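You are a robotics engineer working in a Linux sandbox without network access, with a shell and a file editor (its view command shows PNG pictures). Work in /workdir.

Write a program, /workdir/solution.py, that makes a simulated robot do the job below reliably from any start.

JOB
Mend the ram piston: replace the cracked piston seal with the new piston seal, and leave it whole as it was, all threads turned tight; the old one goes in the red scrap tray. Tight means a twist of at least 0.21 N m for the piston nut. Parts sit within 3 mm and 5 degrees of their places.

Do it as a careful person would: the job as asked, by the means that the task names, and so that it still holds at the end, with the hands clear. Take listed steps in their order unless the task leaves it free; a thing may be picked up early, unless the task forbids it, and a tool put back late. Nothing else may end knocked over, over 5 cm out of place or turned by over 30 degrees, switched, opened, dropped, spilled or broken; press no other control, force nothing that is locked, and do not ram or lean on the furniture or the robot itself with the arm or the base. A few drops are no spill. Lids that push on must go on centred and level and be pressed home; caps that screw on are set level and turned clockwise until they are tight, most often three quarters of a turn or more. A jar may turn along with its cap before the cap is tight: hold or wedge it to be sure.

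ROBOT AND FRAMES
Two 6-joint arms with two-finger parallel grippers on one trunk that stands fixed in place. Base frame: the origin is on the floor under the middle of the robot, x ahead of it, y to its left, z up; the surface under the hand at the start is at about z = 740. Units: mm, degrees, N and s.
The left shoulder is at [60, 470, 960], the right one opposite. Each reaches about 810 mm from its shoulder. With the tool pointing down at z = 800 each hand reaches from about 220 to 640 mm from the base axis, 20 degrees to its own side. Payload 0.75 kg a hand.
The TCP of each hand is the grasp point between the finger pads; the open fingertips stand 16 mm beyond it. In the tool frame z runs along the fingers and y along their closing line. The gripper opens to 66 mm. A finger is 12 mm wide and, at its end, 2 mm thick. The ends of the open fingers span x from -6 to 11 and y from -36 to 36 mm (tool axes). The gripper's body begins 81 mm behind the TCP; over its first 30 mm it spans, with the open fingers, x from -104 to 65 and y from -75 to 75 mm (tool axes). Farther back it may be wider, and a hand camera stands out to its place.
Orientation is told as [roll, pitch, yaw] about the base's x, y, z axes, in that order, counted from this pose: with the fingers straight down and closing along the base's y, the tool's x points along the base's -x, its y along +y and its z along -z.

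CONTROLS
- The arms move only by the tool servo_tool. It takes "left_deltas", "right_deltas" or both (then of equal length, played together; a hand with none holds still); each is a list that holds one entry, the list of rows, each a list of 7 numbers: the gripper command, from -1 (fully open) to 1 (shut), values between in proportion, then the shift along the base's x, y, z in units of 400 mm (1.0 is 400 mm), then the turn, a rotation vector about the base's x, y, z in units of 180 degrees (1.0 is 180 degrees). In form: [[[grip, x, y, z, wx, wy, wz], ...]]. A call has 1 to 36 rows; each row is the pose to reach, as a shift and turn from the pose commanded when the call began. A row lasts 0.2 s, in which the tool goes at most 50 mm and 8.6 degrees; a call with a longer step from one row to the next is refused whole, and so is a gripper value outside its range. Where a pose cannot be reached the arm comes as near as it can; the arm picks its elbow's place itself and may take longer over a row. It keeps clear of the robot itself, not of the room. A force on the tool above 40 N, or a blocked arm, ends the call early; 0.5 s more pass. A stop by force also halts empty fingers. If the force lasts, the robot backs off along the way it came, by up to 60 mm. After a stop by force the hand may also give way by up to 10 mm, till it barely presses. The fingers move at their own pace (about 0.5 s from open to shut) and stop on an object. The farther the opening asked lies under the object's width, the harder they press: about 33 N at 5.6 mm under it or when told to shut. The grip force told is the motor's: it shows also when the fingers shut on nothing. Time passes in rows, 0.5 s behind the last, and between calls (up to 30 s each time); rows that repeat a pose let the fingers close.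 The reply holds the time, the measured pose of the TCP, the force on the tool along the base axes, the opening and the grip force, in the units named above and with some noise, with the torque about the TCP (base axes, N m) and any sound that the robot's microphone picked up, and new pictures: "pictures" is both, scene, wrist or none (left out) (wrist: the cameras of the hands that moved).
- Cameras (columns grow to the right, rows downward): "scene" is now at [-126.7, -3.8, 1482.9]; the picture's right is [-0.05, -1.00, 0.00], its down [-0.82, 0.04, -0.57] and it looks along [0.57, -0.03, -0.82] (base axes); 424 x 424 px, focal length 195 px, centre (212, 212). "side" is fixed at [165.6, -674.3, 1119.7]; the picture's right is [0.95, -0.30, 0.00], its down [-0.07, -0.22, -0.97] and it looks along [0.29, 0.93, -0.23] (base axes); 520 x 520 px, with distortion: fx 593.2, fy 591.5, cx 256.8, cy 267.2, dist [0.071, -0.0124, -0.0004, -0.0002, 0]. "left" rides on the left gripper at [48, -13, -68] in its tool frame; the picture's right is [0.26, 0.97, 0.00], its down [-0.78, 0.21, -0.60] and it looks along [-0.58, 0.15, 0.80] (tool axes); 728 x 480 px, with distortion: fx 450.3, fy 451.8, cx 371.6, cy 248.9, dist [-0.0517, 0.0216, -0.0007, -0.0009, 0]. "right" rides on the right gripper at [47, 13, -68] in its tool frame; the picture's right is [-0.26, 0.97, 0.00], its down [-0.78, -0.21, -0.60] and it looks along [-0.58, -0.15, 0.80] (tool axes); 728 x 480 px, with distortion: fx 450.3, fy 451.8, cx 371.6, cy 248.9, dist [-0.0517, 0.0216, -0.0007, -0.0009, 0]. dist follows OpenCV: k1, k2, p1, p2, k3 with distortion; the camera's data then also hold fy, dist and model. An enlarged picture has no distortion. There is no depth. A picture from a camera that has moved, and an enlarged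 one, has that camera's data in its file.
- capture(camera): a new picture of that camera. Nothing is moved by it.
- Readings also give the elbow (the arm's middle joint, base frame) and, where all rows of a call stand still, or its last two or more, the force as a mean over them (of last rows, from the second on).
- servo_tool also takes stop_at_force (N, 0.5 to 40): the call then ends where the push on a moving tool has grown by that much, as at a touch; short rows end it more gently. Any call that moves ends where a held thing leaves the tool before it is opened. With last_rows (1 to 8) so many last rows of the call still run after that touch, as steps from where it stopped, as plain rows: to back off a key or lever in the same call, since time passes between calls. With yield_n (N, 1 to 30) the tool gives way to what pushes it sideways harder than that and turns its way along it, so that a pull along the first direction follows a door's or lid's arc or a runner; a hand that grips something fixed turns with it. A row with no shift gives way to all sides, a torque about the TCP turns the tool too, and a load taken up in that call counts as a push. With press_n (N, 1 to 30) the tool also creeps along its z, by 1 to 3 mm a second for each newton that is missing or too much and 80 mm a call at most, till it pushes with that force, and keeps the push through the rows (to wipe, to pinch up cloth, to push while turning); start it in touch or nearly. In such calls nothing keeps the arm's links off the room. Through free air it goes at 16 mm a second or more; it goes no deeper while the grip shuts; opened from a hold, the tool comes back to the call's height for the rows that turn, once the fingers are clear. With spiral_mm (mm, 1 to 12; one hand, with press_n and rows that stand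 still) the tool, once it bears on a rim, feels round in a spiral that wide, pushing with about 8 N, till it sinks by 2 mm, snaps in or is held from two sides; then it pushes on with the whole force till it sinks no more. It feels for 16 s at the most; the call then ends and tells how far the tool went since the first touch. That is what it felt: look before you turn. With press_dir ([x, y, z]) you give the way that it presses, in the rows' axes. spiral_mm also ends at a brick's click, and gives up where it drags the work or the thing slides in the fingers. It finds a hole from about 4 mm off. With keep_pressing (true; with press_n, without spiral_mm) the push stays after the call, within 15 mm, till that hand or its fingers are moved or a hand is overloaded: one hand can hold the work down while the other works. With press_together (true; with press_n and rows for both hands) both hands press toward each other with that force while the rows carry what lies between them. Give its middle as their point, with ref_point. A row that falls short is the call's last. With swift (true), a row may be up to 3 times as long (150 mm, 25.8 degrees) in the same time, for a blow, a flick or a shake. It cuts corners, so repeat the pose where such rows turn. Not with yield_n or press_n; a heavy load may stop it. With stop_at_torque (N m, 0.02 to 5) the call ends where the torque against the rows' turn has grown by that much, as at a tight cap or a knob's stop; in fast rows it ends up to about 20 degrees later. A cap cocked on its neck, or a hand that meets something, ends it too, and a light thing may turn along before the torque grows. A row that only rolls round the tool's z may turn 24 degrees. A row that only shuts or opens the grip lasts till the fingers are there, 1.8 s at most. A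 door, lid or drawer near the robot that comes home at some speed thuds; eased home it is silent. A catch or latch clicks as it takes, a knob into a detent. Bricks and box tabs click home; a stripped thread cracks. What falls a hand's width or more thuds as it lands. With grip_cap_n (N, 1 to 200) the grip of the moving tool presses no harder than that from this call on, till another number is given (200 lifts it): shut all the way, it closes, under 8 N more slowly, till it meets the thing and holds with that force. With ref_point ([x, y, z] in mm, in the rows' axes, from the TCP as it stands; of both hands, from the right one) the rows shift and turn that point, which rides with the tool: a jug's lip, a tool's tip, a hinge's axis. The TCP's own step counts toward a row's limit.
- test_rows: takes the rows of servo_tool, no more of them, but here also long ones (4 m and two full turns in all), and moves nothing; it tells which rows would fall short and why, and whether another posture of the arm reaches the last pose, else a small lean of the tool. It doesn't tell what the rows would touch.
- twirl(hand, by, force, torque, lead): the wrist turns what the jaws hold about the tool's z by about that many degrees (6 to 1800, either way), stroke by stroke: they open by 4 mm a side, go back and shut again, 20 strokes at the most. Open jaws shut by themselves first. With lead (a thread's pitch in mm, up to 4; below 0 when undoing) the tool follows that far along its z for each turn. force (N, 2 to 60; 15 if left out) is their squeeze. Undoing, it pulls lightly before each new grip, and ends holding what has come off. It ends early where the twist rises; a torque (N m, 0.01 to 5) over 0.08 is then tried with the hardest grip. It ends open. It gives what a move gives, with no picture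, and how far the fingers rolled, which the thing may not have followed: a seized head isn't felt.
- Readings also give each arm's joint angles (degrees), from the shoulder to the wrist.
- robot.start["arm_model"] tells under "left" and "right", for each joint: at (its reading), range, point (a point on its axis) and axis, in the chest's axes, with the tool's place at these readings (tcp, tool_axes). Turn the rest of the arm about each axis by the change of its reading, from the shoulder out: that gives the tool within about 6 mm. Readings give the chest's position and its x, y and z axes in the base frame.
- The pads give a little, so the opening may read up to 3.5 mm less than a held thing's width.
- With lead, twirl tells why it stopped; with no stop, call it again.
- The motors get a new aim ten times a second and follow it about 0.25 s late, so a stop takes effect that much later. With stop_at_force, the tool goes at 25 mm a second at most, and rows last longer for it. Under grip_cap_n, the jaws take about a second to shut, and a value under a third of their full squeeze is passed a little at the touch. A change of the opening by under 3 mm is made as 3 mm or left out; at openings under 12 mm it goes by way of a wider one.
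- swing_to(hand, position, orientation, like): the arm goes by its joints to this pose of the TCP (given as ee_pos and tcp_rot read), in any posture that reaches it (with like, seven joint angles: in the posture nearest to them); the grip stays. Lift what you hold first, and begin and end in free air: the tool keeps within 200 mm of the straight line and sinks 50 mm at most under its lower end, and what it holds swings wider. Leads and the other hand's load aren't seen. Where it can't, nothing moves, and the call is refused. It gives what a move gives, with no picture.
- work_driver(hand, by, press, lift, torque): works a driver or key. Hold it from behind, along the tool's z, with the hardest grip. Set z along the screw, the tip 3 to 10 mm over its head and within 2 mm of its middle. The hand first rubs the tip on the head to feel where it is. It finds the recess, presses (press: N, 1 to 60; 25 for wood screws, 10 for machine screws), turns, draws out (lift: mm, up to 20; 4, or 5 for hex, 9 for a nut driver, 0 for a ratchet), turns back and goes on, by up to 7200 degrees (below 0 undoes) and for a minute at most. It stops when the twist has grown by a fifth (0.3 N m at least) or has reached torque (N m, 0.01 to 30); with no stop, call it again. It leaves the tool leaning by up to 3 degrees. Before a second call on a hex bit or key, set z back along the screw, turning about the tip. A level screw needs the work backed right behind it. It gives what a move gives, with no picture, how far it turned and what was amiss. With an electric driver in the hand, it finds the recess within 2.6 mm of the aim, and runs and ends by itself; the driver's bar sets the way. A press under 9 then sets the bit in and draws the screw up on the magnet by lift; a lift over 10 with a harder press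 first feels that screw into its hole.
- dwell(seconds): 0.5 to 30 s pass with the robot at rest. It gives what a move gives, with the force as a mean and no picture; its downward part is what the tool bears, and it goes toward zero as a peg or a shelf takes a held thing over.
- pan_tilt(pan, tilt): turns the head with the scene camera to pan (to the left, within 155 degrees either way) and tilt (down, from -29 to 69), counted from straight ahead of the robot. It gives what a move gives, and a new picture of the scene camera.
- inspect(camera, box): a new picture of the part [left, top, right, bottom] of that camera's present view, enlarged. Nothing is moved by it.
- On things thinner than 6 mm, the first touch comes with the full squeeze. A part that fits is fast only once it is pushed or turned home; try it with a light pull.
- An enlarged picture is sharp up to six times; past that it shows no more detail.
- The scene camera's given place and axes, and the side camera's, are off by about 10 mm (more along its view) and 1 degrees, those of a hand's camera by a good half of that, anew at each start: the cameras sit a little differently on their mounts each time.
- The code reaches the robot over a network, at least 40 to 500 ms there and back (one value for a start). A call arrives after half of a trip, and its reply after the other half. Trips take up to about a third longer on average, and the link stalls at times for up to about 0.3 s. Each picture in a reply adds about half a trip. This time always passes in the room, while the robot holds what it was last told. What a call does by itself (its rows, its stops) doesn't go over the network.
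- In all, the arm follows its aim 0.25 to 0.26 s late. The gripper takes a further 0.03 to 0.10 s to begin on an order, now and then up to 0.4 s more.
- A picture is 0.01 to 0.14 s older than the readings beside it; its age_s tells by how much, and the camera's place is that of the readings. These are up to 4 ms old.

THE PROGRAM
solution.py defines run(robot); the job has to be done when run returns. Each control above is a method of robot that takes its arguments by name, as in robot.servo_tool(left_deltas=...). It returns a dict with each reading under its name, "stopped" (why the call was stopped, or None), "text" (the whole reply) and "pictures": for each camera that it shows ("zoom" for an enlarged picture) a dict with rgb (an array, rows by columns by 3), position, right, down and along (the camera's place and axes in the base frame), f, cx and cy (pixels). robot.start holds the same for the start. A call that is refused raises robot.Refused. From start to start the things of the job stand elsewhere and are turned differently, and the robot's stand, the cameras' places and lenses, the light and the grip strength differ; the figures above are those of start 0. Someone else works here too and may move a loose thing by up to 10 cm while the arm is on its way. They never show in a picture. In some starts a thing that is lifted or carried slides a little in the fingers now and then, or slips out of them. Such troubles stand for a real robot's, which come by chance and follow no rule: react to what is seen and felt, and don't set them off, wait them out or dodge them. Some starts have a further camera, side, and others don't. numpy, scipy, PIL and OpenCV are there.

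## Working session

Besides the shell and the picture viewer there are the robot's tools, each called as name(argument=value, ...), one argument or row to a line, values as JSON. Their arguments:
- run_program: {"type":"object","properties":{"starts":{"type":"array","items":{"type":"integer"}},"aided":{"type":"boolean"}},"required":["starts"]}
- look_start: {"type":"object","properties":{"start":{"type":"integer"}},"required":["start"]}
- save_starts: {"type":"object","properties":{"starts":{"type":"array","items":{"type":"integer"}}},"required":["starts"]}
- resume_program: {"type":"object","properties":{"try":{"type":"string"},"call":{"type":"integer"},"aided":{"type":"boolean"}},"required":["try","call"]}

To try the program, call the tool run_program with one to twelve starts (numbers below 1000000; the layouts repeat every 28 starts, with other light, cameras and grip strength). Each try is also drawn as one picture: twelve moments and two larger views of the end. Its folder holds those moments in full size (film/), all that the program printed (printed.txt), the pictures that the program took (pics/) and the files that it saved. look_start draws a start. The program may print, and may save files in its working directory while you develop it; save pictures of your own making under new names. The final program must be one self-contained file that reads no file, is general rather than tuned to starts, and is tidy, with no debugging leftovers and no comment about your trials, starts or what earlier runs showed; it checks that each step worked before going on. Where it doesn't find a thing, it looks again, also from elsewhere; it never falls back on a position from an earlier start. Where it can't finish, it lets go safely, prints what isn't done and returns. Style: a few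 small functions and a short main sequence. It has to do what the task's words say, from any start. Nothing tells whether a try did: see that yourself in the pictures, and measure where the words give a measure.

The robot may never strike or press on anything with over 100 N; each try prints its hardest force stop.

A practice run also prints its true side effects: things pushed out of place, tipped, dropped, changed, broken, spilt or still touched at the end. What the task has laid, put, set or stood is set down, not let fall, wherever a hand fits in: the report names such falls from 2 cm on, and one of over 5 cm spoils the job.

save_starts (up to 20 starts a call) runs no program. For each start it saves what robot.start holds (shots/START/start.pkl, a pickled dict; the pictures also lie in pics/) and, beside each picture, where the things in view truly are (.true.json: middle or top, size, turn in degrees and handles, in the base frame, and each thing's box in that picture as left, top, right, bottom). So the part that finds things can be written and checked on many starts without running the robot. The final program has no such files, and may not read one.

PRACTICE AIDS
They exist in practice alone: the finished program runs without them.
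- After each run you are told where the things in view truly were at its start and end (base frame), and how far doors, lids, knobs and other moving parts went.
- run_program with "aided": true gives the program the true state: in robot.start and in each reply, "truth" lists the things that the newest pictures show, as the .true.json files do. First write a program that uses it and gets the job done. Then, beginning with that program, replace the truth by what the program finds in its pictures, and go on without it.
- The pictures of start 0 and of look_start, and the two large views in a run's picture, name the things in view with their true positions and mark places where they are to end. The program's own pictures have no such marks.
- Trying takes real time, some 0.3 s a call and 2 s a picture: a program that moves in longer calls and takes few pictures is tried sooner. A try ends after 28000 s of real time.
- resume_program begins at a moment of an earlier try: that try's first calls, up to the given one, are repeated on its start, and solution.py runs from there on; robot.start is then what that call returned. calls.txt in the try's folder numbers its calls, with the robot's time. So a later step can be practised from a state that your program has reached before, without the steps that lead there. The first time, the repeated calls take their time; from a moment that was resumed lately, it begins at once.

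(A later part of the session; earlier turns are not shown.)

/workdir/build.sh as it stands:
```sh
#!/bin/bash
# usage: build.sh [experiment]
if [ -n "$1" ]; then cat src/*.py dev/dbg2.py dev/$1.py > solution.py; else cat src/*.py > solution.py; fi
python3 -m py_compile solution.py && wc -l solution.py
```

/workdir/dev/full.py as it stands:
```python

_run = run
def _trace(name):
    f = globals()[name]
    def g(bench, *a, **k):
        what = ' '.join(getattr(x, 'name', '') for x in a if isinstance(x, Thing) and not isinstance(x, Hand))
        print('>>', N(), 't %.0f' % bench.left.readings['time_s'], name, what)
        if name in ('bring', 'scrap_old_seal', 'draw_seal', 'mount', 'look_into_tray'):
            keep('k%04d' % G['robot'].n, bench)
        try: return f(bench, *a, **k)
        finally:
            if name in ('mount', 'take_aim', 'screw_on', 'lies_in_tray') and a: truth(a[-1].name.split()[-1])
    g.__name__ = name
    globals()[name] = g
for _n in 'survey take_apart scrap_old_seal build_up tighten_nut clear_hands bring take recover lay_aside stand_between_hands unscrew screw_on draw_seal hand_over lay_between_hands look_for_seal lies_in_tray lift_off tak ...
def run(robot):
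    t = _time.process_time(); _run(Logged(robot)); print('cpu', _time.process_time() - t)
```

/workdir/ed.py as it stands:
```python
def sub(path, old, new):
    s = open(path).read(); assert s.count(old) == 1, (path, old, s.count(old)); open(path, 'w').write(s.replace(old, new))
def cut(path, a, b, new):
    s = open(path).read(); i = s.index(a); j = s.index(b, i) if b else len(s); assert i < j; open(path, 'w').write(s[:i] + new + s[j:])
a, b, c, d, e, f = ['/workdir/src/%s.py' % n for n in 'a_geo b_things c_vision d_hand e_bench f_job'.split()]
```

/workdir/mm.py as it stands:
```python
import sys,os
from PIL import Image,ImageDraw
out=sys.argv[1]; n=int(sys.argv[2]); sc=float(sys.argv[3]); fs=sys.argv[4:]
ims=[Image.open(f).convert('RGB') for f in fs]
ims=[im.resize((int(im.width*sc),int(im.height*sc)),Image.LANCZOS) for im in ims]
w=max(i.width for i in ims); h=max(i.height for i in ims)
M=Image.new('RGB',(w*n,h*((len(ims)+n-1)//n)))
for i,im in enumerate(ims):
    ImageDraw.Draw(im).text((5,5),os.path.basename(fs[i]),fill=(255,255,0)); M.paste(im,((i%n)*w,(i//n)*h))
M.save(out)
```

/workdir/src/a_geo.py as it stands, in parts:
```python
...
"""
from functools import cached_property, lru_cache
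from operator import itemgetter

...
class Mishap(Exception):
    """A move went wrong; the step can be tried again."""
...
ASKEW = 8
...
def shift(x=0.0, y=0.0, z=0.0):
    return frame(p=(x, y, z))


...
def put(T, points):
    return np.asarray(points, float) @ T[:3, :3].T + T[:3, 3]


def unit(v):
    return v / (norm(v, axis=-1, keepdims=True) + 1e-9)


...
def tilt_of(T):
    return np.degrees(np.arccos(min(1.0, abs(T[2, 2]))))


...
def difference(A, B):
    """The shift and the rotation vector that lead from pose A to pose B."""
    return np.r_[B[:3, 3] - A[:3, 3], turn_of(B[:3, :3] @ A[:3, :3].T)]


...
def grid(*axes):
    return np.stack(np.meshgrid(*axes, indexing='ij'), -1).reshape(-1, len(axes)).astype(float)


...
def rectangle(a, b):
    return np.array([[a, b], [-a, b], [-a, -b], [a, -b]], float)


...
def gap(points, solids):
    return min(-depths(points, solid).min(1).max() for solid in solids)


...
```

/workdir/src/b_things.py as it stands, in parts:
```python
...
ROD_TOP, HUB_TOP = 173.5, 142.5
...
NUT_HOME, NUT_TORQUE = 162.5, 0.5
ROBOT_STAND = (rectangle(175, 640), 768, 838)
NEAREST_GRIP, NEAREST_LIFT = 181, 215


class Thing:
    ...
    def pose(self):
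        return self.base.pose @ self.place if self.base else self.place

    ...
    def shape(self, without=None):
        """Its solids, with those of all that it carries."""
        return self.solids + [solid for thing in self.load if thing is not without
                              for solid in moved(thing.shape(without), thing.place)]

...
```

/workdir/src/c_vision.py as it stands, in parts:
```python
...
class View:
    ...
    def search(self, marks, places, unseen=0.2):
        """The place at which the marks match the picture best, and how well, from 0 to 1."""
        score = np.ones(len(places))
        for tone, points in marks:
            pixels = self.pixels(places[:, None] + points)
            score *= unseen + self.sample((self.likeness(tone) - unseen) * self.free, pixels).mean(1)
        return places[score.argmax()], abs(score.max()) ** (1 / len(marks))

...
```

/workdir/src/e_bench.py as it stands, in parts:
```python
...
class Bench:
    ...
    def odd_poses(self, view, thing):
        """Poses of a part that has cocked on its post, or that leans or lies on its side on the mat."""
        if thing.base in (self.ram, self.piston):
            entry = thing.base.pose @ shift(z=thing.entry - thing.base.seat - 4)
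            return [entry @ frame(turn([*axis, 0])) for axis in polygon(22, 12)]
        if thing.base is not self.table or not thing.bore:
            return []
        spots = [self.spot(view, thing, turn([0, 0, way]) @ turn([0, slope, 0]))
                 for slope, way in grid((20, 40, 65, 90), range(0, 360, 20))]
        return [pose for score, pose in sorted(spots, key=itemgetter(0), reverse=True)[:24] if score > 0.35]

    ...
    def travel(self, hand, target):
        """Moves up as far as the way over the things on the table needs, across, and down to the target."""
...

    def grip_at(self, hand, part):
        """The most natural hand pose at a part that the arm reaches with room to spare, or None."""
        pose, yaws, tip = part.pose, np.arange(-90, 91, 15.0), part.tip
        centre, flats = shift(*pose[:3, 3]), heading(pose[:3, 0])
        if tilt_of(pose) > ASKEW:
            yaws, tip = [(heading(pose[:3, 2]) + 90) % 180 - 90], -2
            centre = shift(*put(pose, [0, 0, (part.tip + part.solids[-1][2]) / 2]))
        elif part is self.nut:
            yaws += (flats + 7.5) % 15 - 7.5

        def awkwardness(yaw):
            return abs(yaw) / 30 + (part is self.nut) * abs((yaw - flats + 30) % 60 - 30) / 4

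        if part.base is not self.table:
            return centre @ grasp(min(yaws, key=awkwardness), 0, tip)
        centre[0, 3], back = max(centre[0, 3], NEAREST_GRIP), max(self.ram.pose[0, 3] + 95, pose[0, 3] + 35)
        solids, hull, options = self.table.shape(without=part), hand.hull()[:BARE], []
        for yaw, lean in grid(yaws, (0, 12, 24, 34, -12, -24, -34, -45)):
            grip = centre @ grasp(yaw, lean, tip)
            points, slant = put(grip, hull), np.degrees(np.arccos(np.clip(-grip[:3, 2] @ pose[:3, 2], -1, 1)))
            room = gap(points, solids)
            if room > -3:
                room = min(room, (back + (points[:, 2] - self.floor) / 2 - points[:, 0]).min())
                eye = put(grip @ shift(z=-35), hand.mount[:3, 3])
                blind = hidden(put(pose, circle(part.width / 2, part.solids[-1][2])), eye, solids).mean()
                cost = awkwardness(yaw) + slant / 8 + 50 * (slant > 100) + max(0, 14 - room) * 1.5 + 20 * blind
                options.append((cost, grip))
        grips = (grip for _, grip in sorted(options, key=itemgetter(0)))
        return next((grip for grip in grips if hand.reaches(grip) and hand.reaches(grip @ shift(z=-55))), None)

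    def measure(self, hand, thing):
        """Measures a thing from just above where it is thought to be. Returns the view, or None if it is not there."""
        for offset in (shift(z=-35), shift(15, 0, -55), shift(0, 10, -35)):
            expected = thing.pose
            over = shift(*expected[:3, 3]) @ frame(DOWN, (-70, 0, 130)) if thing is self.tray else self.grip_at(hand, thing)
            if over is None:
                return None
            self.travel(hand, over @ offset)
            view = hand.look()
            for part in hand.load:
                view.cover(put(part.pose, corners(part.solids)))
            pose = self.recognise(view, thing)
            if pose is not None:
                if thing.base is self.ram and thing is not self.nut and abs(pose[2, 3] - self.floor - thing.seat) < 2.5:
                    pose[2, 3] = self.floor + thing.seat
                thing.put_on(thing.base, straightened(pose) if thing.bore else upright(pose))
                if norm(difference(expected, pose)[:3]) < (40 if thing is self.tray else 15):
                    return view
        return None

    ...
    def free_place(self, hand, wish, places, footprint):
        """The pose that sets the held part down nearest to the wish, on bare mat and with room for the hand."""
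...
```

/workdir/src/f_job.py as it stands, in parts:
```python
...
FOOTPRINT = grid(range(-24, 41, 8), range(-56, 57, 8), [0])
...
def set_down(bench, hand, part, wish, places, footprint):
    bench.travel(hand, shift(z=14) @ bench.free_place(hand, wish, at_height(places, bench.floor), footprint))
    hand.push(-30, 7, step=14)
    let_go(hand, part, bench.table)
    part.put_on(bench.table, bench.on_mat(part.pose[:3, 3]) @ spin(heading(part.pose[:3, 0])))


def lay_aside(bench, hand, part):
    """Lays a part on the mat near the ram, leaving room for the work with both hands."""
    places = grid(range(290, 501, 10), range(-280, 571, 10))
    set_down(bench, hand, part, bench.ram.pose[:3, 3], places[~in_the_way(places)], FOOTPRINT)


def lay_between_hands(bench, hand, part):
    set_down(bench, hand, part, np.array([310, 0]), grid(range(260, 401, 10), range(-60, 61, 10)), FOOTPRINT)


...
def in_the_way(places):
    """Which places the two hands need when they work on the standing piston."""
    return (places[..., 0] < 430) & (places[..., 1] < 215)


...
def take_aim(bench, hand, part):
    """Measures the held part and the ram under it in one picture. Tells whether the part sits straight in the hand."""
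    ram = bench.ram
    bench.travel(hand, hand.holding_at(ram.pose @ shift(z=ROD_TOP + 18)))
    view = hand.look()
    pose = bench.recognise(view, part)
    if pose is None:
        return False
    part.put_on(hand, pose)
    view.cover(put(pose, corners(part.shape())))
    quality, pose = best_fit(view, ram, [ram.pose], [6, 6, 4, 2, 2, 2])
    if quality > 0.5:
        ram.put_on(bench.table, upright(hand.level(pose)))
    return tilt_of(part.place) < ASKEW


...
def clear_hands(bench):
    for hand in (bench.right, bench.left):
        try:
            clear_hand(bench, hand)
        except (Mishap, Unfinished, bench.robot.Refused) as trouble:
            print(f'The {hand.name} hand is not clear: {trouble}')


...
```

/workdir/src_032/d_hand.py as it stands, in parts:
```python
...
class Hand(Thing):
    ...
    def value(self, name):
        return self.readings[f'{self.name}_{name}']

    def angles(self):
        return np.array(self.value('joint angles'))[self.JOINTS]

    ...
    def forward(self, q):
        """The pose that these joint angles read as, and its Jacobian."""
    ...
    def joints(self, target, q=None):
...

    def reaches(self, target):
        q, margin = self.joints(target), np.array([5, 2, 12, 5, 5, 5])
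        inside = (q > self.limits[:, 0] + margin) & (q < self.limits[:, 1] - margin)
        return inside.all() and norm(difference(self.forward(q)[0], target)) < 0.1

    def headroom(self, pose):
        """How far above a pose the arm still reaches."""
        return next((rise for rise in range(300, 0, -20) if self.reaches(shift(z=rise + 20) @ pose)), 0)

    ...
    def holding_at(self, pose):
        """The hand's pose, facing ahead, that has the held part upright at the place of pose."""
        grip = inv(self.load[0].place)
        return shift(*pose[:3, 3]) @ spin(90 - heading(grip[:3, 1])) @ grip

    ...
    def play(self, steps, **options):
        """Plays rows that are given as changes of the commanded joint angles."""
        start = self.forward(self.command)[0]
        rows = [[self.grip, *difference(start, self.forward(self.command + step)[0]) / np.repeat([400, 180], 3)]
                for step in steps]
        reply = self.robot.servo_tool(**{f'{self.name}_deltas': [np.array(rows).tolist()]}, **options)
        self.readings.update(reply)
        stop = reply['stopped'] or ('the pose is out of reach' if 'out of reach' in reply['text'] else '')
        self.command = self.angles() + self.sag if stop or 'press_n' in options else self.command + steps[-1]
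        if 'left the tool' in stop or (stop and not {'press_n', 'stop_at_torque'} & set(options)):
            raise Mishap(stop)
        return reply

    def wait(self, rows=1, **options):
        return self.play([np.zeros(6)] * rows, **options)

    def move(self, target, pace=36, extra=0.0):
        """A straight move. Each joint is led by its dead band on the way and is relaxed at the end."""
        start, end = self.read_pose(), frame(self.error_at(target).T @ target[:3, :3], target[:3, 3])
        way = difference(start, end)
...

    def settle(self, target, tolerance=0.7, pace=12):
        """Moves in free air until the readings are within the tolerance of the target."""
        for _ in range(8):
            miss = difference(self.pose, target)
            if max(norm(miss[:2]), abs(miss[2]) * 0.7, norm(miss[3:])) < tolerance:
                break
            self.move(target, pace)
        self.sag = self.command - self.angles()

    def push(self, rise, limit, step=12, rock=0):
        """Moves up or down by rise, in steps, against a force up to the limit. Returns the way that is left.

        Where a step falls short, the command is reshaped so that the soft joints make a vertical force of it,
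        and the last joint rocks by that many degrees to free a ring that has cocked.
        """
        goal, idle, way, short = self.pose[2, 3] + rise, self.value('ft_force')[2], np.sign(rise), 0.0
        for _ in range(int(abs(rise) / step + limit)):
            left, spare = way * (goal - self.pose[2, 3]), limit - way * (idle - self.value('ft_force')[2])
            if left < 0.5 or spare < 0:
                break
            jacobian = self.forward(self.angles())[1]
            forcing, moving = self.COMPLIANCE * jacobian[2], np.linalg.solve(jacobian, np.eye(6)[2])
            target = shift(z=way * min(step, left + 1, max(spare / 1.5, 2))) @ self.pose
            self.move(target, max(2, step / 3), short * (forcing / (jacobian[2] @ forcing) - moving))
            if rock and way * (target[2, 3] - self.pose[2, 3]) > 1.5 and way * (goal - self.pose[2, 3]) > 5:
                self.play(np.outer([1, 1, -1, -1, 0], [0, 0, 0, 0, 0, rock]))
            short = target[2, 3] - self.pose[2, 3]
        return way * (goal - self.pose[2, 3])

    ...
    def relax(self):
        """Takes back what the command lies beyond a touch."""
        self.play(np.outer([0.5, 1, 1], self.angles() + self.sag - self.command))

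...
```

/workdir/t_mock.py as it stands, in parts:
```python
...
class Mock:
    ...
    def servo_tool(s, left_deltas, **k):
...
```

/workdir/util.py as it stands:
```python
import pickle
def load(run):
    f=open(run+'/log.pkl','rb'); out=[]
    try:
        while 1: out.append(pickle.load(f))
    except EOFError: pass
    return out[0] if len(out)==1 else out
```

```bash
cd /workdir && python3 - <<'E'
import sys,glob; sys.path.insert(0,'/workdir')
import util, numpy as np
np.set_printoptions(precision=1,suppress=True)
q5={'left':[], 'right':[]}
for run in glob.glob('runs/031_*'):
    log=util.load(run)
    for n,k,o in log[1:]:
        for h in q5:
            if h+'_joint angles' in o: q5[h].append(o[h+'_joint angles'][5])
for h in q5: print(h,np.percentile(q5[h],[0,0.5,2,50,100]))
import re
F=[]
for p in glob.glob('runs/03[01]_*/printed.txt'):
    for l in open(p):
        m=re.search(r' settle\(\d\).*F \[(.*?)\]',l)
        if m: F.append([float(x) for x in m.group(1).split(',')])
F=np.array(F); print(len(F),'|F|',np.percentile(np.linalg.norm(F,axis=1),[50,90,99,99.9,100]),'Fz',np.percentile(F[:,2],[0,0.1,1,50,99,99.9,100]))
E
tac runs/034_start39/printed.txt | grep -v '^$' | sed '/DROP/q' | tac | sed -n '/#269 fit/,$p' | cut -c1-150 | head -14; grep -E '#(207|231|247) search' runs/034_start49/printed.txt;  python3 mm.py t.png 3 0.7 runs/034_start49/ov207* runs/034_start49/ov257* runs/034_start39/ov27[0-9]_pis* | head -3
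```

```text
left [ 24.2  25.9  26.3  75.8 109.4]
right [28.1 30.2 32.9 83.9 85.2]
1512 |F| [ 2.6  5.8  8.9 12.5 13.7] Fz [-7.4 -6.5 -4.7 -0.5  1.8  2.4  2.8]
    #269 fit piston body on table q 0.29 [213.8  22.1 743.5] [ 0.2 -2.3  0.2] moved [1.8 6.1 3.6] tilt 2.3
    #269 fit piston body on table q 0.80 [182.9  28.8 762.3] [ 1.9 90.2  5.4] moved [-29.1  12.8  22.4] tilt 89.8
    #271 l settle(1) miss [-0.2 -0.3 -0.5 -0.1  0.1 -0.1] [ 400.2  330.3 1020.5] [ 0.1 -0.1  0.1] F [2.1, -0.7, 1.9] Tz 0.02 w 65.7
    #273 l settle(1) miss [-0.9  0.2  2.4 -0.3  0.4 -0.3] [273.   32.1 787.6] [-0.8 44.6  2.5] F [4.2, -4.9, -1.3] Tz -0.06 w 65.7
    #274 fit piston body on table q 0.00 [182.9  28.8 762.3] [ 1.9 90.2  5.4] moved [0. 0. 0.] tilt 89.8
    #274 fit piston body on table q 0.00 [182.9  28.8 762.3] [ 1.9 90.2  5.4] moved [0. 0. 0.] tilt 89.8
    #276 fit piston body on table q 0.00 [182.9  28.8 762.3] [ 1.9 90.2  5.4] moved [0. 0. 0.] tilt 89.8
    #276 fit piston body on table q 0.00 [182.9  28.8 762.3] [ 1.9 90.2  5.4] moved [0. 0. 0.] tilt 89.8
    #278 l settle(1) miss [-1.2 -0.1  0.3  0.1 -0.1 -0.2] [272.9  42.4 789.7] [-1.  45.   2.3] F [3.2, -3.3, -1.1] Tz 0.04 w 65.7
    #279 fit piston body on table q 0.00 [182.9  28.8 762.3] [ 1.9 90.2  5.4] moved [0. 0. 0.] tilt 89.8
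    #279 fit piston body on table q 0.00 [182.9  28.8 762.3] [ 1.9 90.2  5.4] moved [0. 0. 0.] tilt 89.8
    #282 l settle(1) miss [-0.8 -0.3  0.6  0.   0.  -0.1] [ 400.8  330.3 1019.4] [-0.  -0.   0.1] F [0.2, 0.5, -1.1] Tz 0.05 w 65.7
    #284 search [292.  184.  739.9] 0.10
    #284 fit piston body on table q 0.00 [292.  184.  739.9] [0. 0. 0.] moved [0. 0. 0.] tilt 0.0
    #207 search [648.  352.  740.5] 0.46
    #247 search [648.  256.  740.5] 0.47
```

View /workdir/t.png

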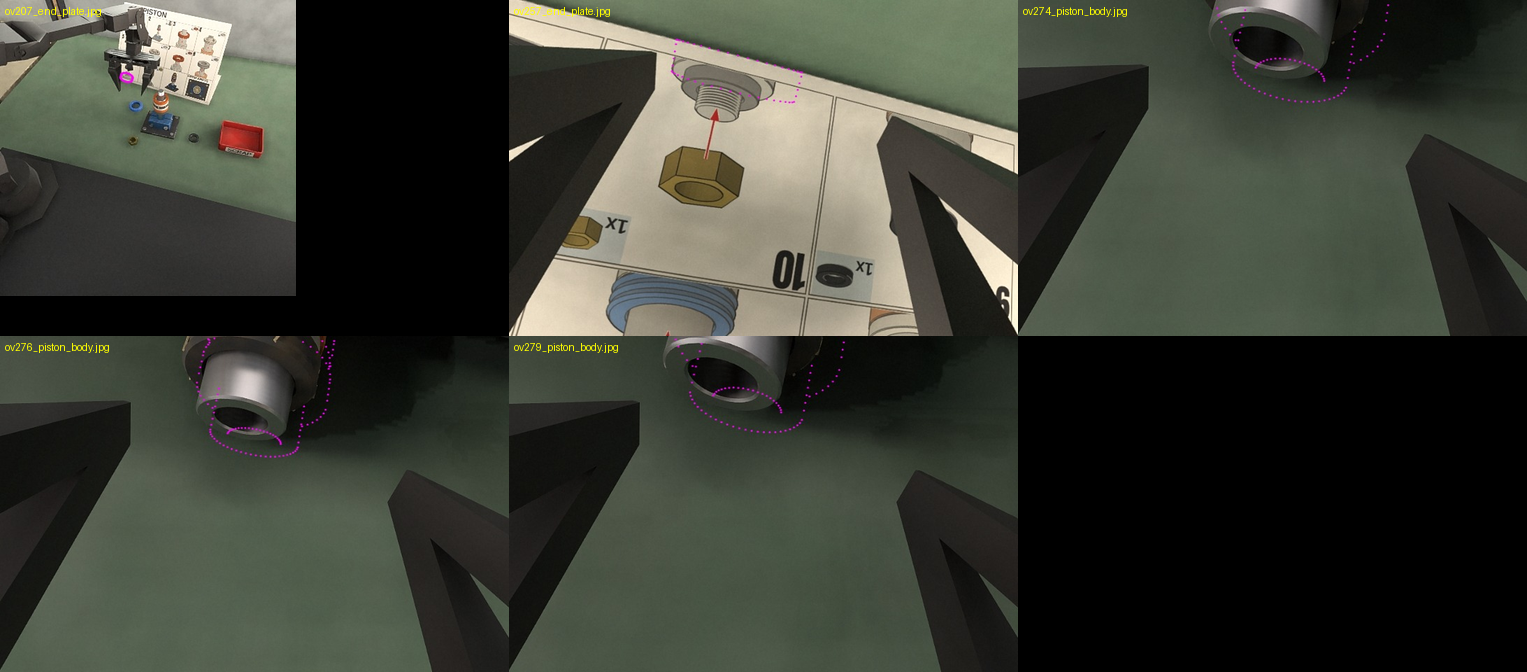

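```bash
cd /workdir && cp -r src src_034 && grep -n "press_n\|Refused" src/*.py; cat > e3.py <<'E'
exec(open('ed.py').read())
sub(a, "from functools import", "import re\nfrom functools import")
sub(a, "from operator import itemgetter", "from itertools import takewhile\nfrom operator import itemgetter")
sub(b, "ROBOT_STAND = (rectangle(175, 640), 768, 838)\nNEAREST_GRIP, NEAREST_LIFT = 181, 215", "ROBOT_STAND = (rectangle(172, 640), 0, 838)\nNEAREST_GRIP, NEAREST_LIFT = 181, 215")
cut(d, "        reply = self.robot.servo_tool(", "    def wait(", '''        try:
            reply = self.robot.servo_tool(**{f'{self.name}_deltas': [np.array(rows).tolist()]}, **options)
        except self.robot.Refused as refusal:
            raise Mishap(refusal) from refusal
        self.readings.update(reply)
        stop, shortfalls = reply['stopped'], re.findall(r'short by ([\\d.]+) mm', reply['text'])
        self.command = self.angles() + self.sag if stop or shortfalls else self.command + steps[-1]
        if stop and ('stop_at_torque' not in options or 'left the tool' in stop):
            raise Mishap(stop)
        if any(float(shortfall) > 6 for shortfall in shortfalls):
            raise Mishap('the pose is out of reach')
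        return reply

''')
cut(d, "    def reaches(", "    def headroom(", '''    def reaches(self, target):
        """Whether the arm gets to a pose clear of its joints' ends and without straightening its wrist."""
        q, margin = self.joints(target), np.array([5, 2, 12, 5, 5, 5])
        inside = (q > self.limits[:, 0] + margin) & (q < self.limits[:, 1] - margin)
        return inside.all() and q[4] > 14 and norm(difference(self.forward(q)[0], target)) < 0.1

''')
cut(d, "    def settle(", "    def push(", '''    def settle(self, target, tolerance=0.7, pace=12):
        """Moves until the readings are within the tolerance of the target, or the hand rests on something."""
        idle = max(self.value('ft_force')[2], 0)
        for _ in range(8):
            miss = difference(self.pose, target)
            if max(norm(miss[:2]), abs(miss[2]) * 0.7, norm(miss[3:])) < tolerance:
                break
            self.move(target, pace)
            if self.value('ft_force')[2] > idle + 12:
                return self.relax()
        self.sag = self.command - self.angles()

''')
sub(e, '''        if thing.base is not self.table or not thing.bore:
            return []
''', '''        if thing.base is not self.table or not thing.bore or thing.pose[0, 3] > self.ram.pose[0, 3] + LEAFLET_BEHIND:
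            return []
''')
sub(e, "        return [pose for score, pose in sorted(spots, key=itemgetter(0), reverse=True)[:24] if score > 0.35]",
       "        known = [thing.pose] if tilt_of(thing.pose) > ASKEW else []\n        return known + [pose for score, pose in sorted(spots, key=itemgetter(0), reverse=True)[:24] if score > 0.35]")
sub(b, "NEAREST_GRIP, NEAREST_LIFT = 181, 215", "NEAREST_GRIP, NEAREST_LIFT = 181, 215\nLEAFLET_BEHIND = 125")
sub(e, "shift(15, 0, -55)", "shift(22, 0, -60)")
sub(e, '''    def grip_at(''', '''    def carry(self, hand, target):
        """Travels with a part, low over the mat as far as the way is clear, so that it can't fall far if it slips."""
        low, high = sorted((hand.pose, target), key=lambda T: T[2, 3])
        hull, solids = hand.hull(hand.value('width')), self.table.shape()
        start, way = shift(z=self.floor + 34 - put(low, hull)[:, 2].min()) @ low, high[:2, 3] - low[:2, 3]
        stations = (shift(*unit(way) * length) @ start for length in range(0, int(norm(way)), 10))
        clear = list(takewhile(lambda T: gap(put(T, hull), solids) > 16 and hand.reaches(shift(z=200) @ T), stations))
        if len(clear) > 3 and high[2, 3] > start[2, 3] + 60:
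            self.travel(hand, clear[-1])
        self.travel(hand, target)

    def grip_at(''')
sub(f, "    bench.travel(hand, shift(z=14) @ bench.free_place(", "    bench.carry(hand, shift(z=14) @ bench.free_place(")
sub(f, "    bench.travel(hand, hand.holding_at(ram.pose @ shift(z=ROD_TOP + 18)))", "    bench.carry(hand, hand.holding_at(ram.pose @ shift(z=ROD_TOP + 18)))")
cut(f, "def lay_aside(", "def lay_between_hands(", '''def lay_aside(bench, hand, part):
    """Lays a part on the mat nearby, leaving room for the work with both hands while that is still to come."""
    places = grid(range(290, 501, 10), range(-280, 571, 10))
    if bench.old_seal.base is bench.piston:
        places = places[~in_the_way(places)]
    set_down(bench, hand, part, part.pose[:3, 3], places, FOOTPRINT)


''')
sub(f, "except (Mishap, Unfinished, bench.robot.Refused) as trouble:", "except (Mishap, Unfinished) as trouble:")
E
python3 e3.py && ./build.sh; grep -n "search\|hidden" src/e_bench.py | head -3
```

```text
src/d_hand.py:146:        self.command = self.angles() + self.sag if stop or 'press_n' in options else self.command + steps[-1]
src/d_hand.py:147:        if 'left the tool' in stop or (stop and not {'press_n', 'stop_at_torque'} & set(options)):
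src/f_job.py:442:        except (Mishap, Unfinished, bench.robot.Refused) as trouble:
src/f_job.py:453:    except (Mishap, Unfinished, robot.Refused) as trouble:
1373 solution.py
4:# Where the left hand looks from in a search: x, y and its lean.
61:            place, score = view.search(thing.marks, places[~hidden(places + [0, 0, 12], view.pose[:3, 3], solids)], 0)
78:        place, score = view.search([(tone, put(rest, points)) for tone, points in thing.marks[:2]], near)
```

```bash
cd /workdir && cat > e4.py <<'E'
exec(open('ed.py').read())
cut(e, "        start, way = shift(z=self.floor + 34", "        self.travel(hand, target)\n\n    def grip_at", '''        start = shift(z=self.floor + 34 - put(low, hull)[:, 2].min()) @ low
        way, rise = high[:2, 3] - start[:2, 3], high[2, 3] - start[2, 3]
        stations = (shift(*unit(way) * length) @ start for length in range(0, int(norm(way)), 10))
        clear = list(takewhile(lambda T: gap(put(T, hull), solids) > 16 and hand.reaches(shift(z=rise) @ T), stations))
        if len(clear) > 3 and rise > 60:
            self.travel(hand, clear[-1])
''')
sub('/workdir/dev/full.py', "print('cpu', _time.process_time() - t)", "print('cpu', _time.process_time() - t); print('\\n' * 2500)")
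E
python3 e4.py && ./build.sh full && python3 t_odd.py | grep match
```

```text
1466 solution.py
   match 0.81 [206.8  95.7 764.9] tilt 90
   match 0.72 [198.  -29.5 767. ] tilt 89
   match 0.89 [167.1 230.7 748.5] tilt 1
   match 0.92 [165.2  97.9 746.9] tilt 0
   match 0.80 [461.8 274.3 752.3] tilt 15
```

run_program(
  starts=[200,201,202,203,204,205,206,207,208,209,210,211],
)

```text
start 200: the program ran to its end; ended at 1192 s after 742 calls; force stops 0; side effects: none; picture: runs/035_start200/film.png
truly, at the start (base frame, mm): piston body middle [460.0, 180.0, 854.0], turned -90.0 degrees; guide ring middle [460.0, 180.0, 842.0], turned -90.0 degrees; back-up ring middle [460.0, 180.0, 850.0], turned -90.0 degrees; new piston seal middle [577.0, 110.0, 746.0], turned -44.0 degrees; back-up ring middle [460.0, 180.0, 869.0], turned -90.0 degrees; guide ring middle [460.0, 180.0, 878.0], turned -90.0 degrees; piston end plate middle [460.0, 180.0, 888.0], turned -90.0 degrees; thrust washer middle [460.0, 180.0, 898.0], turned -90.0 degrees; piston nut middle [460.0, 180.0, 909.0], turned -90.0 degrees; cracked piston seal middle [460.0, 180.0, 860.0], turned -90.0 degrees; scrap top [460.0, -105.0, 744.0], turned -90.0 degrees; red scrap tray middle [460.0, -105.0, 757.0], turned -90.0 degrees
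truly, at the end (base frame, mm): piston body middle [460.0, 180.0, 854.0], turned -91.0 degrees; guide ring middle [459.0, 180.0, 842.0], turned -91.0 degrees; back-up ring middle [459.0, 180.0, 850.0], turned -91.0 degrees; new piston seal middle [460.0, 180.0, 860.0], turned -13.0 degrees; back-up ring middle [460.0, 180.0, 869.0], turned -100.0 degrees; guide ring middle [459.0, 180.0, 878.0], turned -91.0 degrees; piston end plate middle [460.0, 180.0, 888.0], turned -90.0 degrees; thrust washer middle [460.0, 180.0, 898.0], turned -91.0 degrees; piston nut middle [460.0, 180.0, 909.0], turned -163.0 degrees; cracked piston seal middle [469.0, -117.0, 750.0], turned -179.0 degrees; scrap top [460.0, -105.0, 744.0], turned -90.0 degrees; red scrap tray middle [460.0, -105.0, 757.0], turned -90.0 degrees; leaflet middle [774.0, 238.0, 873.0], turned -81.0 degrees

start 201: the program ran to its end; ended at 899 s after 528 calls; force stops 4, the hardest at 42 N; side effects: none; picture: runs/035_start201/film.png
truly, at the start (base frame, mm): piston body middle [460.0, 280.0, 854.0], turned -90.0 degrees; guide ring middle [460.0, 280.0, 842.0], turned -90.0 degrees; back-up ring middle [460.0, 280.0, 850.0], turned -90.0 degrees; new piston seal middle [533.0, 424.0, 746.0], turned -80.0 degrees; back-up ring middle [460.0, 280.0, 869.0], turned -90.0 degrees; guide ring middle [460.0, 280.0, 878.0], turned -90.0 degrees; piston end plate middle [460.0, 280.0, 888.0], turned -90.0 degrees; thrust washer middle [460.0, 280.0, 898.0], turned -90.0 degrees; piston nut middle [460.0, 280.0, 909.0], turned -90.0 degrees; cracked piston seal middle [460.0, 280.0, 860.0], turned -90.0 degrees; scrap top [460.0, -5.0, 744.0], turned -90.0 degrees
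truly, at the end (base frame, mm): piston body middle [311.0, 30.0, 769.0], turned -45.0 degrees; guide ring middle [312.0, 30.0, 757.0], turned -44.0 degrees; back-up ring middle [312.0, 30.0, 765.0], turned -44.0 degrees; new piston seal middle [533.0, 424.0, 746.0], turned -80.0 degrees; back-up ring middle [361.0, 428.0, 743.0], turned -92.0 degrees; guide ring middle [320.0, 219.0, 745.0], turned -91.0 degrees; piston end plate middle [444.0, 409.0, 746.0], turned -91.0 degrees; thrust washer middle [459.0, 150.0, 744.0], turned -88.0 degrees; piston nut middle [320.0, 349.0, 747.0], turned 165.0 degrees; cracked piston seal middle [311.0, 30.0, 775.0], turned -45.0 degrees; scrap top [474.0, -20.0, 744.0], turned -92.0 degrees; red scrap tray middle [474.0, -20.0, 757.0], turned -92.0 degrees

start 202: the program ran to its end; ended at 1274 s after 736 calls; force stops 0; side effects: none; picture: runs/035_start202/film.png
truly, at the start (base frame, mm): piston body middle [460.0, 180.0, 854.0], turned -90.0 degrees; guide ring middle [460.0, 180.0, 842.0], turned -90.0 degrees; back-up ring middle [460.0, 180.0, 850.0], turned -90.0 degrees; new piston seal middle [521.0, 319.0, 746.0], turned -73.0 degrees; back-up ring middle [460.0, 180.0, 869.0], turned -90.0 degrees; guide ring middle [460.0, 180.0, 878.0], turned -90.0 degrees; piston end plate middle [460.0, 180.0, 888.0], turned -90.0 degrees; thrust washer middle [460.0, 180.0, 898.0], turned -90.0 degrees; piston nut middle [460.0, 180.0, 909.0], turned -90.0 degrees; cracked piston seal middle [460.0, 180.0, 860.0], turned -90.0 degrees; scrap top [460.0, -105.0, 744.0], turned -90.0 degrees; red scrap tray middle [460.0, -105.0, 757.0], turned -90.0 degrees
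truly, at the end (base frame, mm): piston body middle [460.0, 180.0, 854.0], turned -94.0 degrees; guide ring middle [461.0, 179.0, 842.0], turned -94.0 degrees; back-up ring middle [461.0, 179.0, 850.0], turned -94.0 degrees; new piston seal middle [461.0, 179.0, 860.0], turned -71.0 degrees; back-up ring middle [460.0, 180.0, 869.0], turned -93.0 degrees; guide ring middle [460.0, 179.0, 878.0], turned -91.0 degrees; piston end plate middle [460.0, 180.0, 888.0], turned -91.0 degrees; thrust washer middle [460.0, 179.0, 898.0], turned -90.0 degrees; piston nut middle [460.0, 180.0, 909.0], turned -170.0 degrees; cracked piston seal middle [459.0, -110.0, 750.0], turned 177.0 degrees; scrap top [460.0, -105.0, 744.0], turned -90.0 degrees; red scrap tray middle [460.0, -105.0, 757.0], turned -90.0 degrees; leaflet middle [734.0, 306.0, 873.0], turned -84.0 degrees

start 203: the program ran to its end; ended at 1213 s after 763 calls; force stops 0; side effects: none; picture: runs/035_start203/film.png
truly, at the start (base frame, mm): piston body middle [460.0, 230.0, 854.0], turned -90.0 degrees; guide ring middle [460.0, 230.0, 842.0], turned -90.0 degrees; back-up ring middle [460.0, 230.0, 850.0], turned -90.0 degrees; new piston seal middle [327.0, 173.0, 746.0], turned 61.0 degrees; back-up ring middle [460.0, 230.0, 869.0], turned -90.0 degrees; guide ring middle [460.0, 230.0, 878.0], turned -90.0 degrees; piston end plate middle [460.0, 230.0, 888.0], turned -90.0 degrees; thrust washer middle [460.0, 230.0, 898.0], turned -90.0 degrees; piston nut middle [460.0, 230.0, 909.0], turned -90.0 degrees; cracked piston seal middle [460.0, 230.0, 860.0], turned -90.0 degrees; scrap top [460.0, -55.0, 744.0], turned -90.0 degrees; red scrap tray middle [460.0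, -55.0, 757.0], turned -90.0 degrees
truly, at the end (base frame, mm): piston body middle [460.0, 230.0, 854.0], turned -89.0 degrees; guide ring middle [461.0, 229.0, 842.0], turned -88.0 degrees; back-up ring middle [461.0, 229.0, 850.0], turned -88.0 degrees; new piston seal middle [461.0, 230.0, 860.0], turned 74.0 degrees; back-up ring middle [460.0, 230.0, 869.0], turned -92.0 degrees; guide ring middle [460.0, 230.0, 878.0], turned -90.0 degrees; piston end plate middle [460.0, 230.0, 888.0], turned -90.0 degrees; thrust washer middle [460.0, 230.0, 898.0], turned -90.0 degrees; piston nut middle [460.0, 230.0, 909.0], turned -164.0 degrees; cracked piston seal middle [447.0, -54.0, 750.0], turned -175.0 degrees; scrap top [461.0, -54.0, 744.0], turned -90.0 degrees; red scrap tray middle [461.0, -54.0, 757.0], turned -90.0 degrees; leaflet middle [659.0, 110.0, 873.0], turned -81.0 degrees

start 204: the program ran to its end; ended at 1258 s after 724 calls; force stops 0; side effects: none; picture: runs/035_start204/film.png
truly, at the start (base frame, mm): piston body middle [460.0, 130.0, 854.0], turned -90.0 degrees; guide ring middle [460.0, 130.0, 842.0], turned -90.0 degrees; back-up ring middle [460.0, 130.0, 850.0], turned -90.0 degrees; new piston seal middle [462.0, 336.0, 746.0], turned -12.0 degrees; back-up ring middle [460.0, 130.0, 869.0], turned -90.0 degrees; guide ring middle [460.0, 130.0, 878.0], turned -90.0 degrees; piston end plate middle [460.0, 130.0, 888.0], turned -90.0 degrees; thrust washer middle [460.0, 130.0, 898.0], turned -90.0 degrees; piston nut middle [460.0, 130.0, 909.0], turned -90.0 degrees; cracked piston seal middle [460.0, 130.0, 860.0], turned -90.0 degrees; scrap top [460.0, -155.0, 744.0], turned -90.0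 degrees; red scrap tray middle [460.0, -155.0, 757.0], turned -90.0 degrees; leaflet middle [697.0, 124.0, 873.0], turned -104.0 degrees
truly, at the end (base frame, mm): piston body middle [460.0, 130.0, 854.0], turned -92.0 degrees; guide ring middle [460.0, 129.0, 842.0], turned -92.0 degrees; back-up ring middle [460.0, 129.0, 850.0], turned -92.0 degrees; new piston seal middle [460.0, 130.0, 860.0], turned -12.0 degrees; back-up ring middle [460.0, 129.0, 869.0], turned -90.0 degrees; guide ring middle [460.0, 130.0, 878.0], turned -90.0 degrees; piston end plate middle [460.0, 130.0, 888.0], turned -91.0 degrees; thrust washer middle [461.0, 130.0, 898.0], turned -92.0 degrees; piston nut middle [460.0, 130.0, 909.0], turned -159.0 degrees; cracked piston seal middle [469.0, -153.0, 750.0], turned -180.0 degrees; scrap top [460.0, -155.0, 744.0], turned -90.0 degrees; red scrap tray middle [460.0, -155.0, 757.0], turned -90.0 degrees; leaflet middle [697.0, 124.0, 873.0], turned -104.0 degrees

start 205: the program ran to its end; ended at 1087 s after 623 calls; force stops 3, the hardest at 44 N; side effects: none; picture: runs/035_start205/film.png
truly, at the start (base frame, mm): piston body middle [460.0, 230.0, 854.0], turned -90.0 degrees; guide ring middle [460.0, 230.0, 842.0], turned -90.0 degrees; back-up ring middle [460.0, 230.0, 850.0], turned -90.0 degrees; new piston seal middle [334.0, 351.0, 746.0], turned 20.0 degrees; back-up ring middle [460.0, 230.0, 869.0], turned -90.0 degrees; guide ring middle [460.0, 230.0, 878.0], turned -90.0 degrees; piston end plate middle [460.0, 230.0, 888.0], turned -90.0 degrees; thrust washer middle [460.0, 230.0, 898.0], turned -90.0 degrees; piston nut middle [460.0, 230.0, 909.0], turned -90.0 degrees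; cracked piston seal middle [460.0, 230.0, 860.0], turned -90.0 degrees; scrap top [460.0, -55.0, 744.0], turned -90.0 degrees; red scrap tray middle [460.0, -55.0, 757.0], turned -90.0 degrees; leaflet middle [733.0, 348.0, 873.0], turned -80.0 degrees
truly, at the end (base frame, mm):

start 206: the program ran to its end; ended at 1173 s after 725 calls; force stops 0; side effects: none; picture: runs/035_start206/film.png
truly, at the start (base frame, mm): piston body middle [460.0, 180.0, 854.0], turned -90.0 degrees; guide ring middle [460.0, 180.0, 842.0], turned -90.0 degrees; back-up ring middle [460.0, 180.0, 850.0], turned -90.0 degrees; new piston seal middle [495.0, 376.0, 746.0], turned -133.0 degrees; back-up ring middle [460.0, 180.0, 869.0], turned -90.0 degrees; guide ring middle [460.0, 180.0, 878.0], turned -90.0 degrees; piston end plate middle [460.0, 180.0, 888.0], turned -90.0 degrees; thrust washer middle [460.0, 180.0, 898.0], turned -90.0 degrees; piston nut middle [460.0, 180.0, 909.0], turned -90.0 degrees; cracked piston seal middle [460.0, 180.0, 860.0], turned -90.0 degrees; scrap top [460.0, -105.0, 744.0], turned -90.0 degrees; red scrap tray middle [460.0, -105.0, 757.0], turned -90.0 degrees
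truly, at the end (base frame, mm): piston body middle [460.0, 180.0, 854.0], turned -89.0 degrees; guide ring middle [460.0, 179.0, 842.0], turned -89.0 degrees; back-up ring middle [459.0, 180.0, 850.0], turned -91.0 degrees; new piston seal middle [460.0, 180.0, 860.0], turned -103.0 degrees; back-up ring middle [460.0, 180.0, 869.0], turned -89.0 degrees; guide ring middle [460.0, 179.0, 878.0], turned -90.0 degrees; piston end plate middle [460.0, 180.0, 888.0], turned -90.0 degrees; thrust washer middle [459.0, 180.0, 898.0], turned -112.0 degrees; piston nut middle [460.0, 180.0, 909.0], turned -162.0 degrees; cracked piston seal middle [454.0, -94.0, 750.0], turned 168.0 degrees; scrap top [460.0, -105.0, 744.0], turned -90.0 degrees; red scrap tray middle [460.0, -105.0, 757.0], turned -90.0 degrees; leaflet middle [733.0, 108.0, 873.0], turned -74.0 degrees

start 207: the program ran to its end; ended at 1505 s after 749 calls; force stops 0; side effects: none; picture: runs/035_start207/film.png
truly, at the start (base frame, mm): piston body middle [460.0, 180.0, 854.0], turned -90.0 degrees; guide ring middle [460.0, 180.0, 842.0], turned -90.0 degrees; back-up ring middle [460.0, 180.0, 850.0], turned -90.0 degrees; new piston seal middle [541.0, 287.0, 746.0], turned -113.0 degrees; back-up ring middle [460.0, 180.0, 869.0], turned -90.0 degrees; guide ring middle [460.0, 180.0, 878.0], turned -90.0 degrees; piston end plate middle [460.0, 180.0, 888.0], turned -90.0 degrees; thrust washer middle [460.0, 180.0, 898.0], turned -90.0 degrees; piston nut middle [460.0, 180.0, 909.0], turned -90.0 degrees; cracked piston seal middle [460.0, 180.0, 860.0], turned -90.0 degrees; scrap top [460.0, -105.0, 744.0], turned -90.0 degrees; red scrap tray middle [460.0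, -105.0, 757.0], turned -90.0 degrees
truly, at the end (base frame, mm): piston body middle [460.0, 180.0, 854.0], turned -92.0 degrees; guide ring middle [460.0, 179.0, 842.0], turned -90.0 degrees; back-up ring middle [460.0, 180.0, 850.0], turned -91.0 degrees; new piston seal middle [460.0, 180.0, 860.0], turned -71.0 degrees; back-up ring middle [460.0, 180.0, 869.0], turned -89.0 degrees; guide ring middle [460.0, 180.0, 878.0], turned -89.0 degrees; piston end plate middle [460.0, 180.0, 888.0], turned -89.0 degrees; thrust washer middle [460.0, 180.0, 898.0], turned -90.0 degrees; piston nut middle [460.0, 180.0, 909.0], turned -168.0 degrees; cracked piston seal middle [454.0, -107.0, 750.0], turned -179.0 degrees; scrap top [460.0, -105.0, 744.0], turned -90.0 degrees; red scrap tray middle [460.0, -105.0, 757.0], turned -90.0 degrees; leaflet middle [791.0, 244.0, 873.0], turned -76.0 degrees

start 208: the program ran to its end; ended at 1306 s after 741 calls; force stops 0; side effects: none; picture: runs/035_start208/film.png
truly, at the start (base frame, mm): piston body middle [460.0, 180.0, 854.0], turned -90.0 degrees; guide ring middle [460.0, 180.0, 842.0], turned -90.0 degrees; back-up ring middle [460.0, 180.0, 850.0], turned -90.0 degrees; new piston seal middle [413.0, 311.0, 746.0], turned -79.0 degrees; back-up ring middle [460.0, 180.0, 869.0], turned -90.0 degrees; guide ring middle [460.0, 180.0, 878.0], turned -90.0 degrees; piston end plate middle [460.0, 180.0, 888.0], turned -90.0 degrees; thrust washer middle [460.0, 180.0, 898.0], turned -90.0 degrees; piston nut middle [460.0, 180.0, 909.0], turned -90.0 degrees; cracked piston seal middle [460.0, 180.0, 860.0], turned -90.0 degrees; scrap top [460.0, -105.0, 744.0], turned -90.0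 degrees; red scrap tray middle [460.0, -105.0, 757.0], turned -90.0 degrees
truly, at the end (base frame, mm): piston body middle [460.0, 180.0, 854.0], turned -93.0 degrees; guide ring middle [460.0, 179.0, 842.0], turned -93.0 degrees; back-up ring middle [459.0, 179.0, 850.0], turned -93.0 degrees; new piston seal middle [460.0, 180.0, 860.0], turned -77.0 degrees; back-up ring middle [461.0, 179.0, 869.0], turned -92.0 degrees; guide ring middle [460.0, 179.0, 878.0], turned -91.0 degrees; piston end plate middle [460.0, 180.0, 888.0], turned -91.0 degrees; thrust washer middle [460.0, 180.0, 898.0], turned -90.0 degrees; piston nut middle [460.0, 180.0, 909.0], turned -171.0 degrees; cracked piston seal middle [468.0, -99.0, 750.0], turned 178.0 degrees; scrap top [460.0, -105.0, 744.0], turned -90.0 degrees; red scrap tray middle [460.0, -105.0, 757.0], turned -90.0 degrees; leaflet middle [646.0, 231.0, 873.0], turned -100.0 degrees

start 209: the program ran to its end; ended at 1131 s after 692 calls; force stops 0; side effects: none; picture: runs/035_start209/film.png
truly, at the start (base frame, mm): piston body middle [460.0, 130.0, 854.0], turned -90.0 degrees; guide ring middle [460.0, 130.0, 842.0], turned -90.0 degrees; back-up ring middle [460.0, 130.0, 850.0], turned -90.0 degrees; new piston seal middle [487.0, 287.0, 746.0], turned 113.0 degrees; back-up ring middle [460.0, 130.0, 869.0], turned -90.0 degrees; guide ring middle [460.0, 130.0, 878.0], turned -90.0 degrees; piston end plate middle [460.0, 130.0, 888.0], turned -90.0 degrees; thrust washer middle [460.0, 130.0, 898.0], turned -90.0 degrees; piston nut middle [460.0, 130.0, 909.0], turned -90.0 degrees; cracked piston seal middle [460.0, 130.0, 860.0], turned -90.0 degrees; scrap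 top [460.0, -155.0, 744.0], turned -90.0 degrees; red scrap tray middle [460.0, -155.0, 757.0], turned -90.0 degrees; leaflet middle [698.0, 154.0, 873.0], turned -85.0 degrees
truly, at the end (base frame, mm): piston body middle [460.0, 130.0, 854.0], turned -93.0 degrees; guide ring middle [460.0, 129.0, 842.0], turned -93.0 degrees; back-up ring middle [460.0, 130.0, 850.0], turned -93.0 degrees; new piston seal middle [460.0, 130.0, 860.0], turned 111.0 degrees; back-up ring middle [460.0, 129.0, 869.0], turned -91.0 degrees; guide ring middle [460.0, 129.0, 878.0], turned -91.0 degrees; piston end plate middle [460.0, 130.0, 888.0], turned -94.0 degrees; thrust washer middle [460.0, 129.0, 898.0], turned -95.0 degrees; piston nut middle [460.0, 130.0, 909.0], turned -172.0 degrees; cracked piston seal middle [470.0, -171.0, 750.0], turned -178.0 degrees; scrap top [461.0, -155.0, 744.0], turned -90.0 degrees; red scrap tray middle [461.0, -155.0, 757.0], turned -90.0 degrees; leaflet middle [698.0, 154.0, 873.0], turned -85.0 degrees

start 210: the program ran to its end; ended at 1403 s after 850 calls; force stops 7, the hardest at 56 N; side effects: none; picture: runs/035_start210/film.png
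truly, at the start (base frame, mm): piston body middle [460.0, 180.0, 854.0], turned -90.0 degrees; guide ring middle [460.0, 180.0, 842.0], turned -90.0 degrees; back-up ring middle [460.0, 180.0, 850.0], turned -90.0 degrees; new piston seal middle [331.0, 179.0, 746.0], turned 26.0 degrees; back-up ring middle [460.0, 180.0, 869.0], turned -90.0 degrees; guide ring middle [460.0, 180.0, 878.0], turned -90.0 degrees; piston end plate middle [460.0, 180.0, 888.0], turned -90.0 degrees; thrust washer middle [460.0, 180.0, 898.0], turned -90.0 degrees; piston nut middle [460.0, 180.0, 909.0], turned -90.0 degrees; cracked piston seal middle [460.0, 180.0, 860.0], turned -90.0 degrees; scrap top [460.0, -105.0, 744.0], turned -90.0 degrees; red scrap tray middle [460.0, -105.0, 757.0], turned -90.0 degrees
truly, at the end (base frame, mm): piston body middle [460.0, 180.0, 854.0], turned 127.0 degrees; guide ring middle [459.0, 180.0, 842.0], turned 129.0 degrees; back-up ring middle [460.0, 179.0, 851.0], turned 126.0 degrees; new piston seal middle [298.0, 270.0, 746.0], turned 56.0 degrees; back-up ring middle [380.0, 400.0, 743.0], turned -90.0 degrees; guide ring middle [462.0, 389.0, 745.0], turned -89.0 degrees; piston end plate middle [385.0, 306.0, 746.0], turned -88.0 degrees; thrust washer middle [461.0, 308.0, 744.0], turned -89.0 degrees; piston nut middle [436.0, 57.0, 747.0], turned -148.0 degrees; cracked piston seal middle [457.0, -78.0, 750.0], turned 147.0 degrees; scrap top [461.0, -100.0, 744.0], turned -90.0 degrees; leaflet middle [711.0, 275.0, 873.0], turned -74.0 degrees; red scrap tray middle [461.0, -100.0, 757.0], turned -90.0 degrees

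start 211: the program ran to its end; ended at 1200 s after 724 calls; force stops 0; side effects: none; picture: runs/035_start211/film.png
truly, at the start (base frame, mm): piston body middle [460.0, 180.0, 854.0], turned -90.0 degrees; guide ring middle [460.0, 180.0, 842.0], turned -90.0 degrees; back-up ring middle [460.0, 180.0, 850.0], turned -90.0 degrees; new piston seal middle [548.0, 442.0, 746.0], turned -135.0 degrees; back-up ring middle [460.0, 180.0, 869.0], turned -90.0 degrees; guide ring middle [460.0, 180.0, 878.0], turned -90.0 degrees; piston end plate middle [460.0, 180.0, 888.0], turned -90.0 degrees; thrust washer middle [460.0, 180.0, 898.0], turned -90.0 degrees; piston nut middle [460.0, 180.0, 909.0], turned -90.0 degrees; cracked piston seal middle [460.0, 180.0, 860.0], turned -90.0 degrees; scrap top [460.0, -105.0, 744.0], turned -90.0 degrees; red scrap tray middle [460.0, -105.0, 757.0], turned -90.0 degrees
truly, at the end (base frame, mm): piston body middle [460.0, 180.0, 854.0], turned -88.0 degrees; guide ring middle [460.0, 179.0, 842.0], turned -88.0 degrees; back-up ring middle [459.0, 180.0, 850.0], turned -87.0 degrees; new piston seal middle [460.0, 180.0, 860.0], turned -134.0 degrees; back-up ring middle [460.0, 180.0, 869.0], turned -85.0 degrees; guide ring middle [459.0, 180.0, 878.0], turned -90.0 degrees; piston end plate middle [460.0, 180.0, 888.0], turned -90.0 degrees; thrust washer middle [460.0, 179.0, 898.0], turned -90.0 degrees; piston nut middle [460.0, 180.0, 909.0], turned -172.0 degrees; cracked piston seal middle [461.0, -101.0, 750.0], turned -174.0 degrees; scrap top [460.0, -105.0, 744.0], turned -90.0 degrees; red scrap tray middle [460.0, -105.0, 757.0], turned -90.0 degrees
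```

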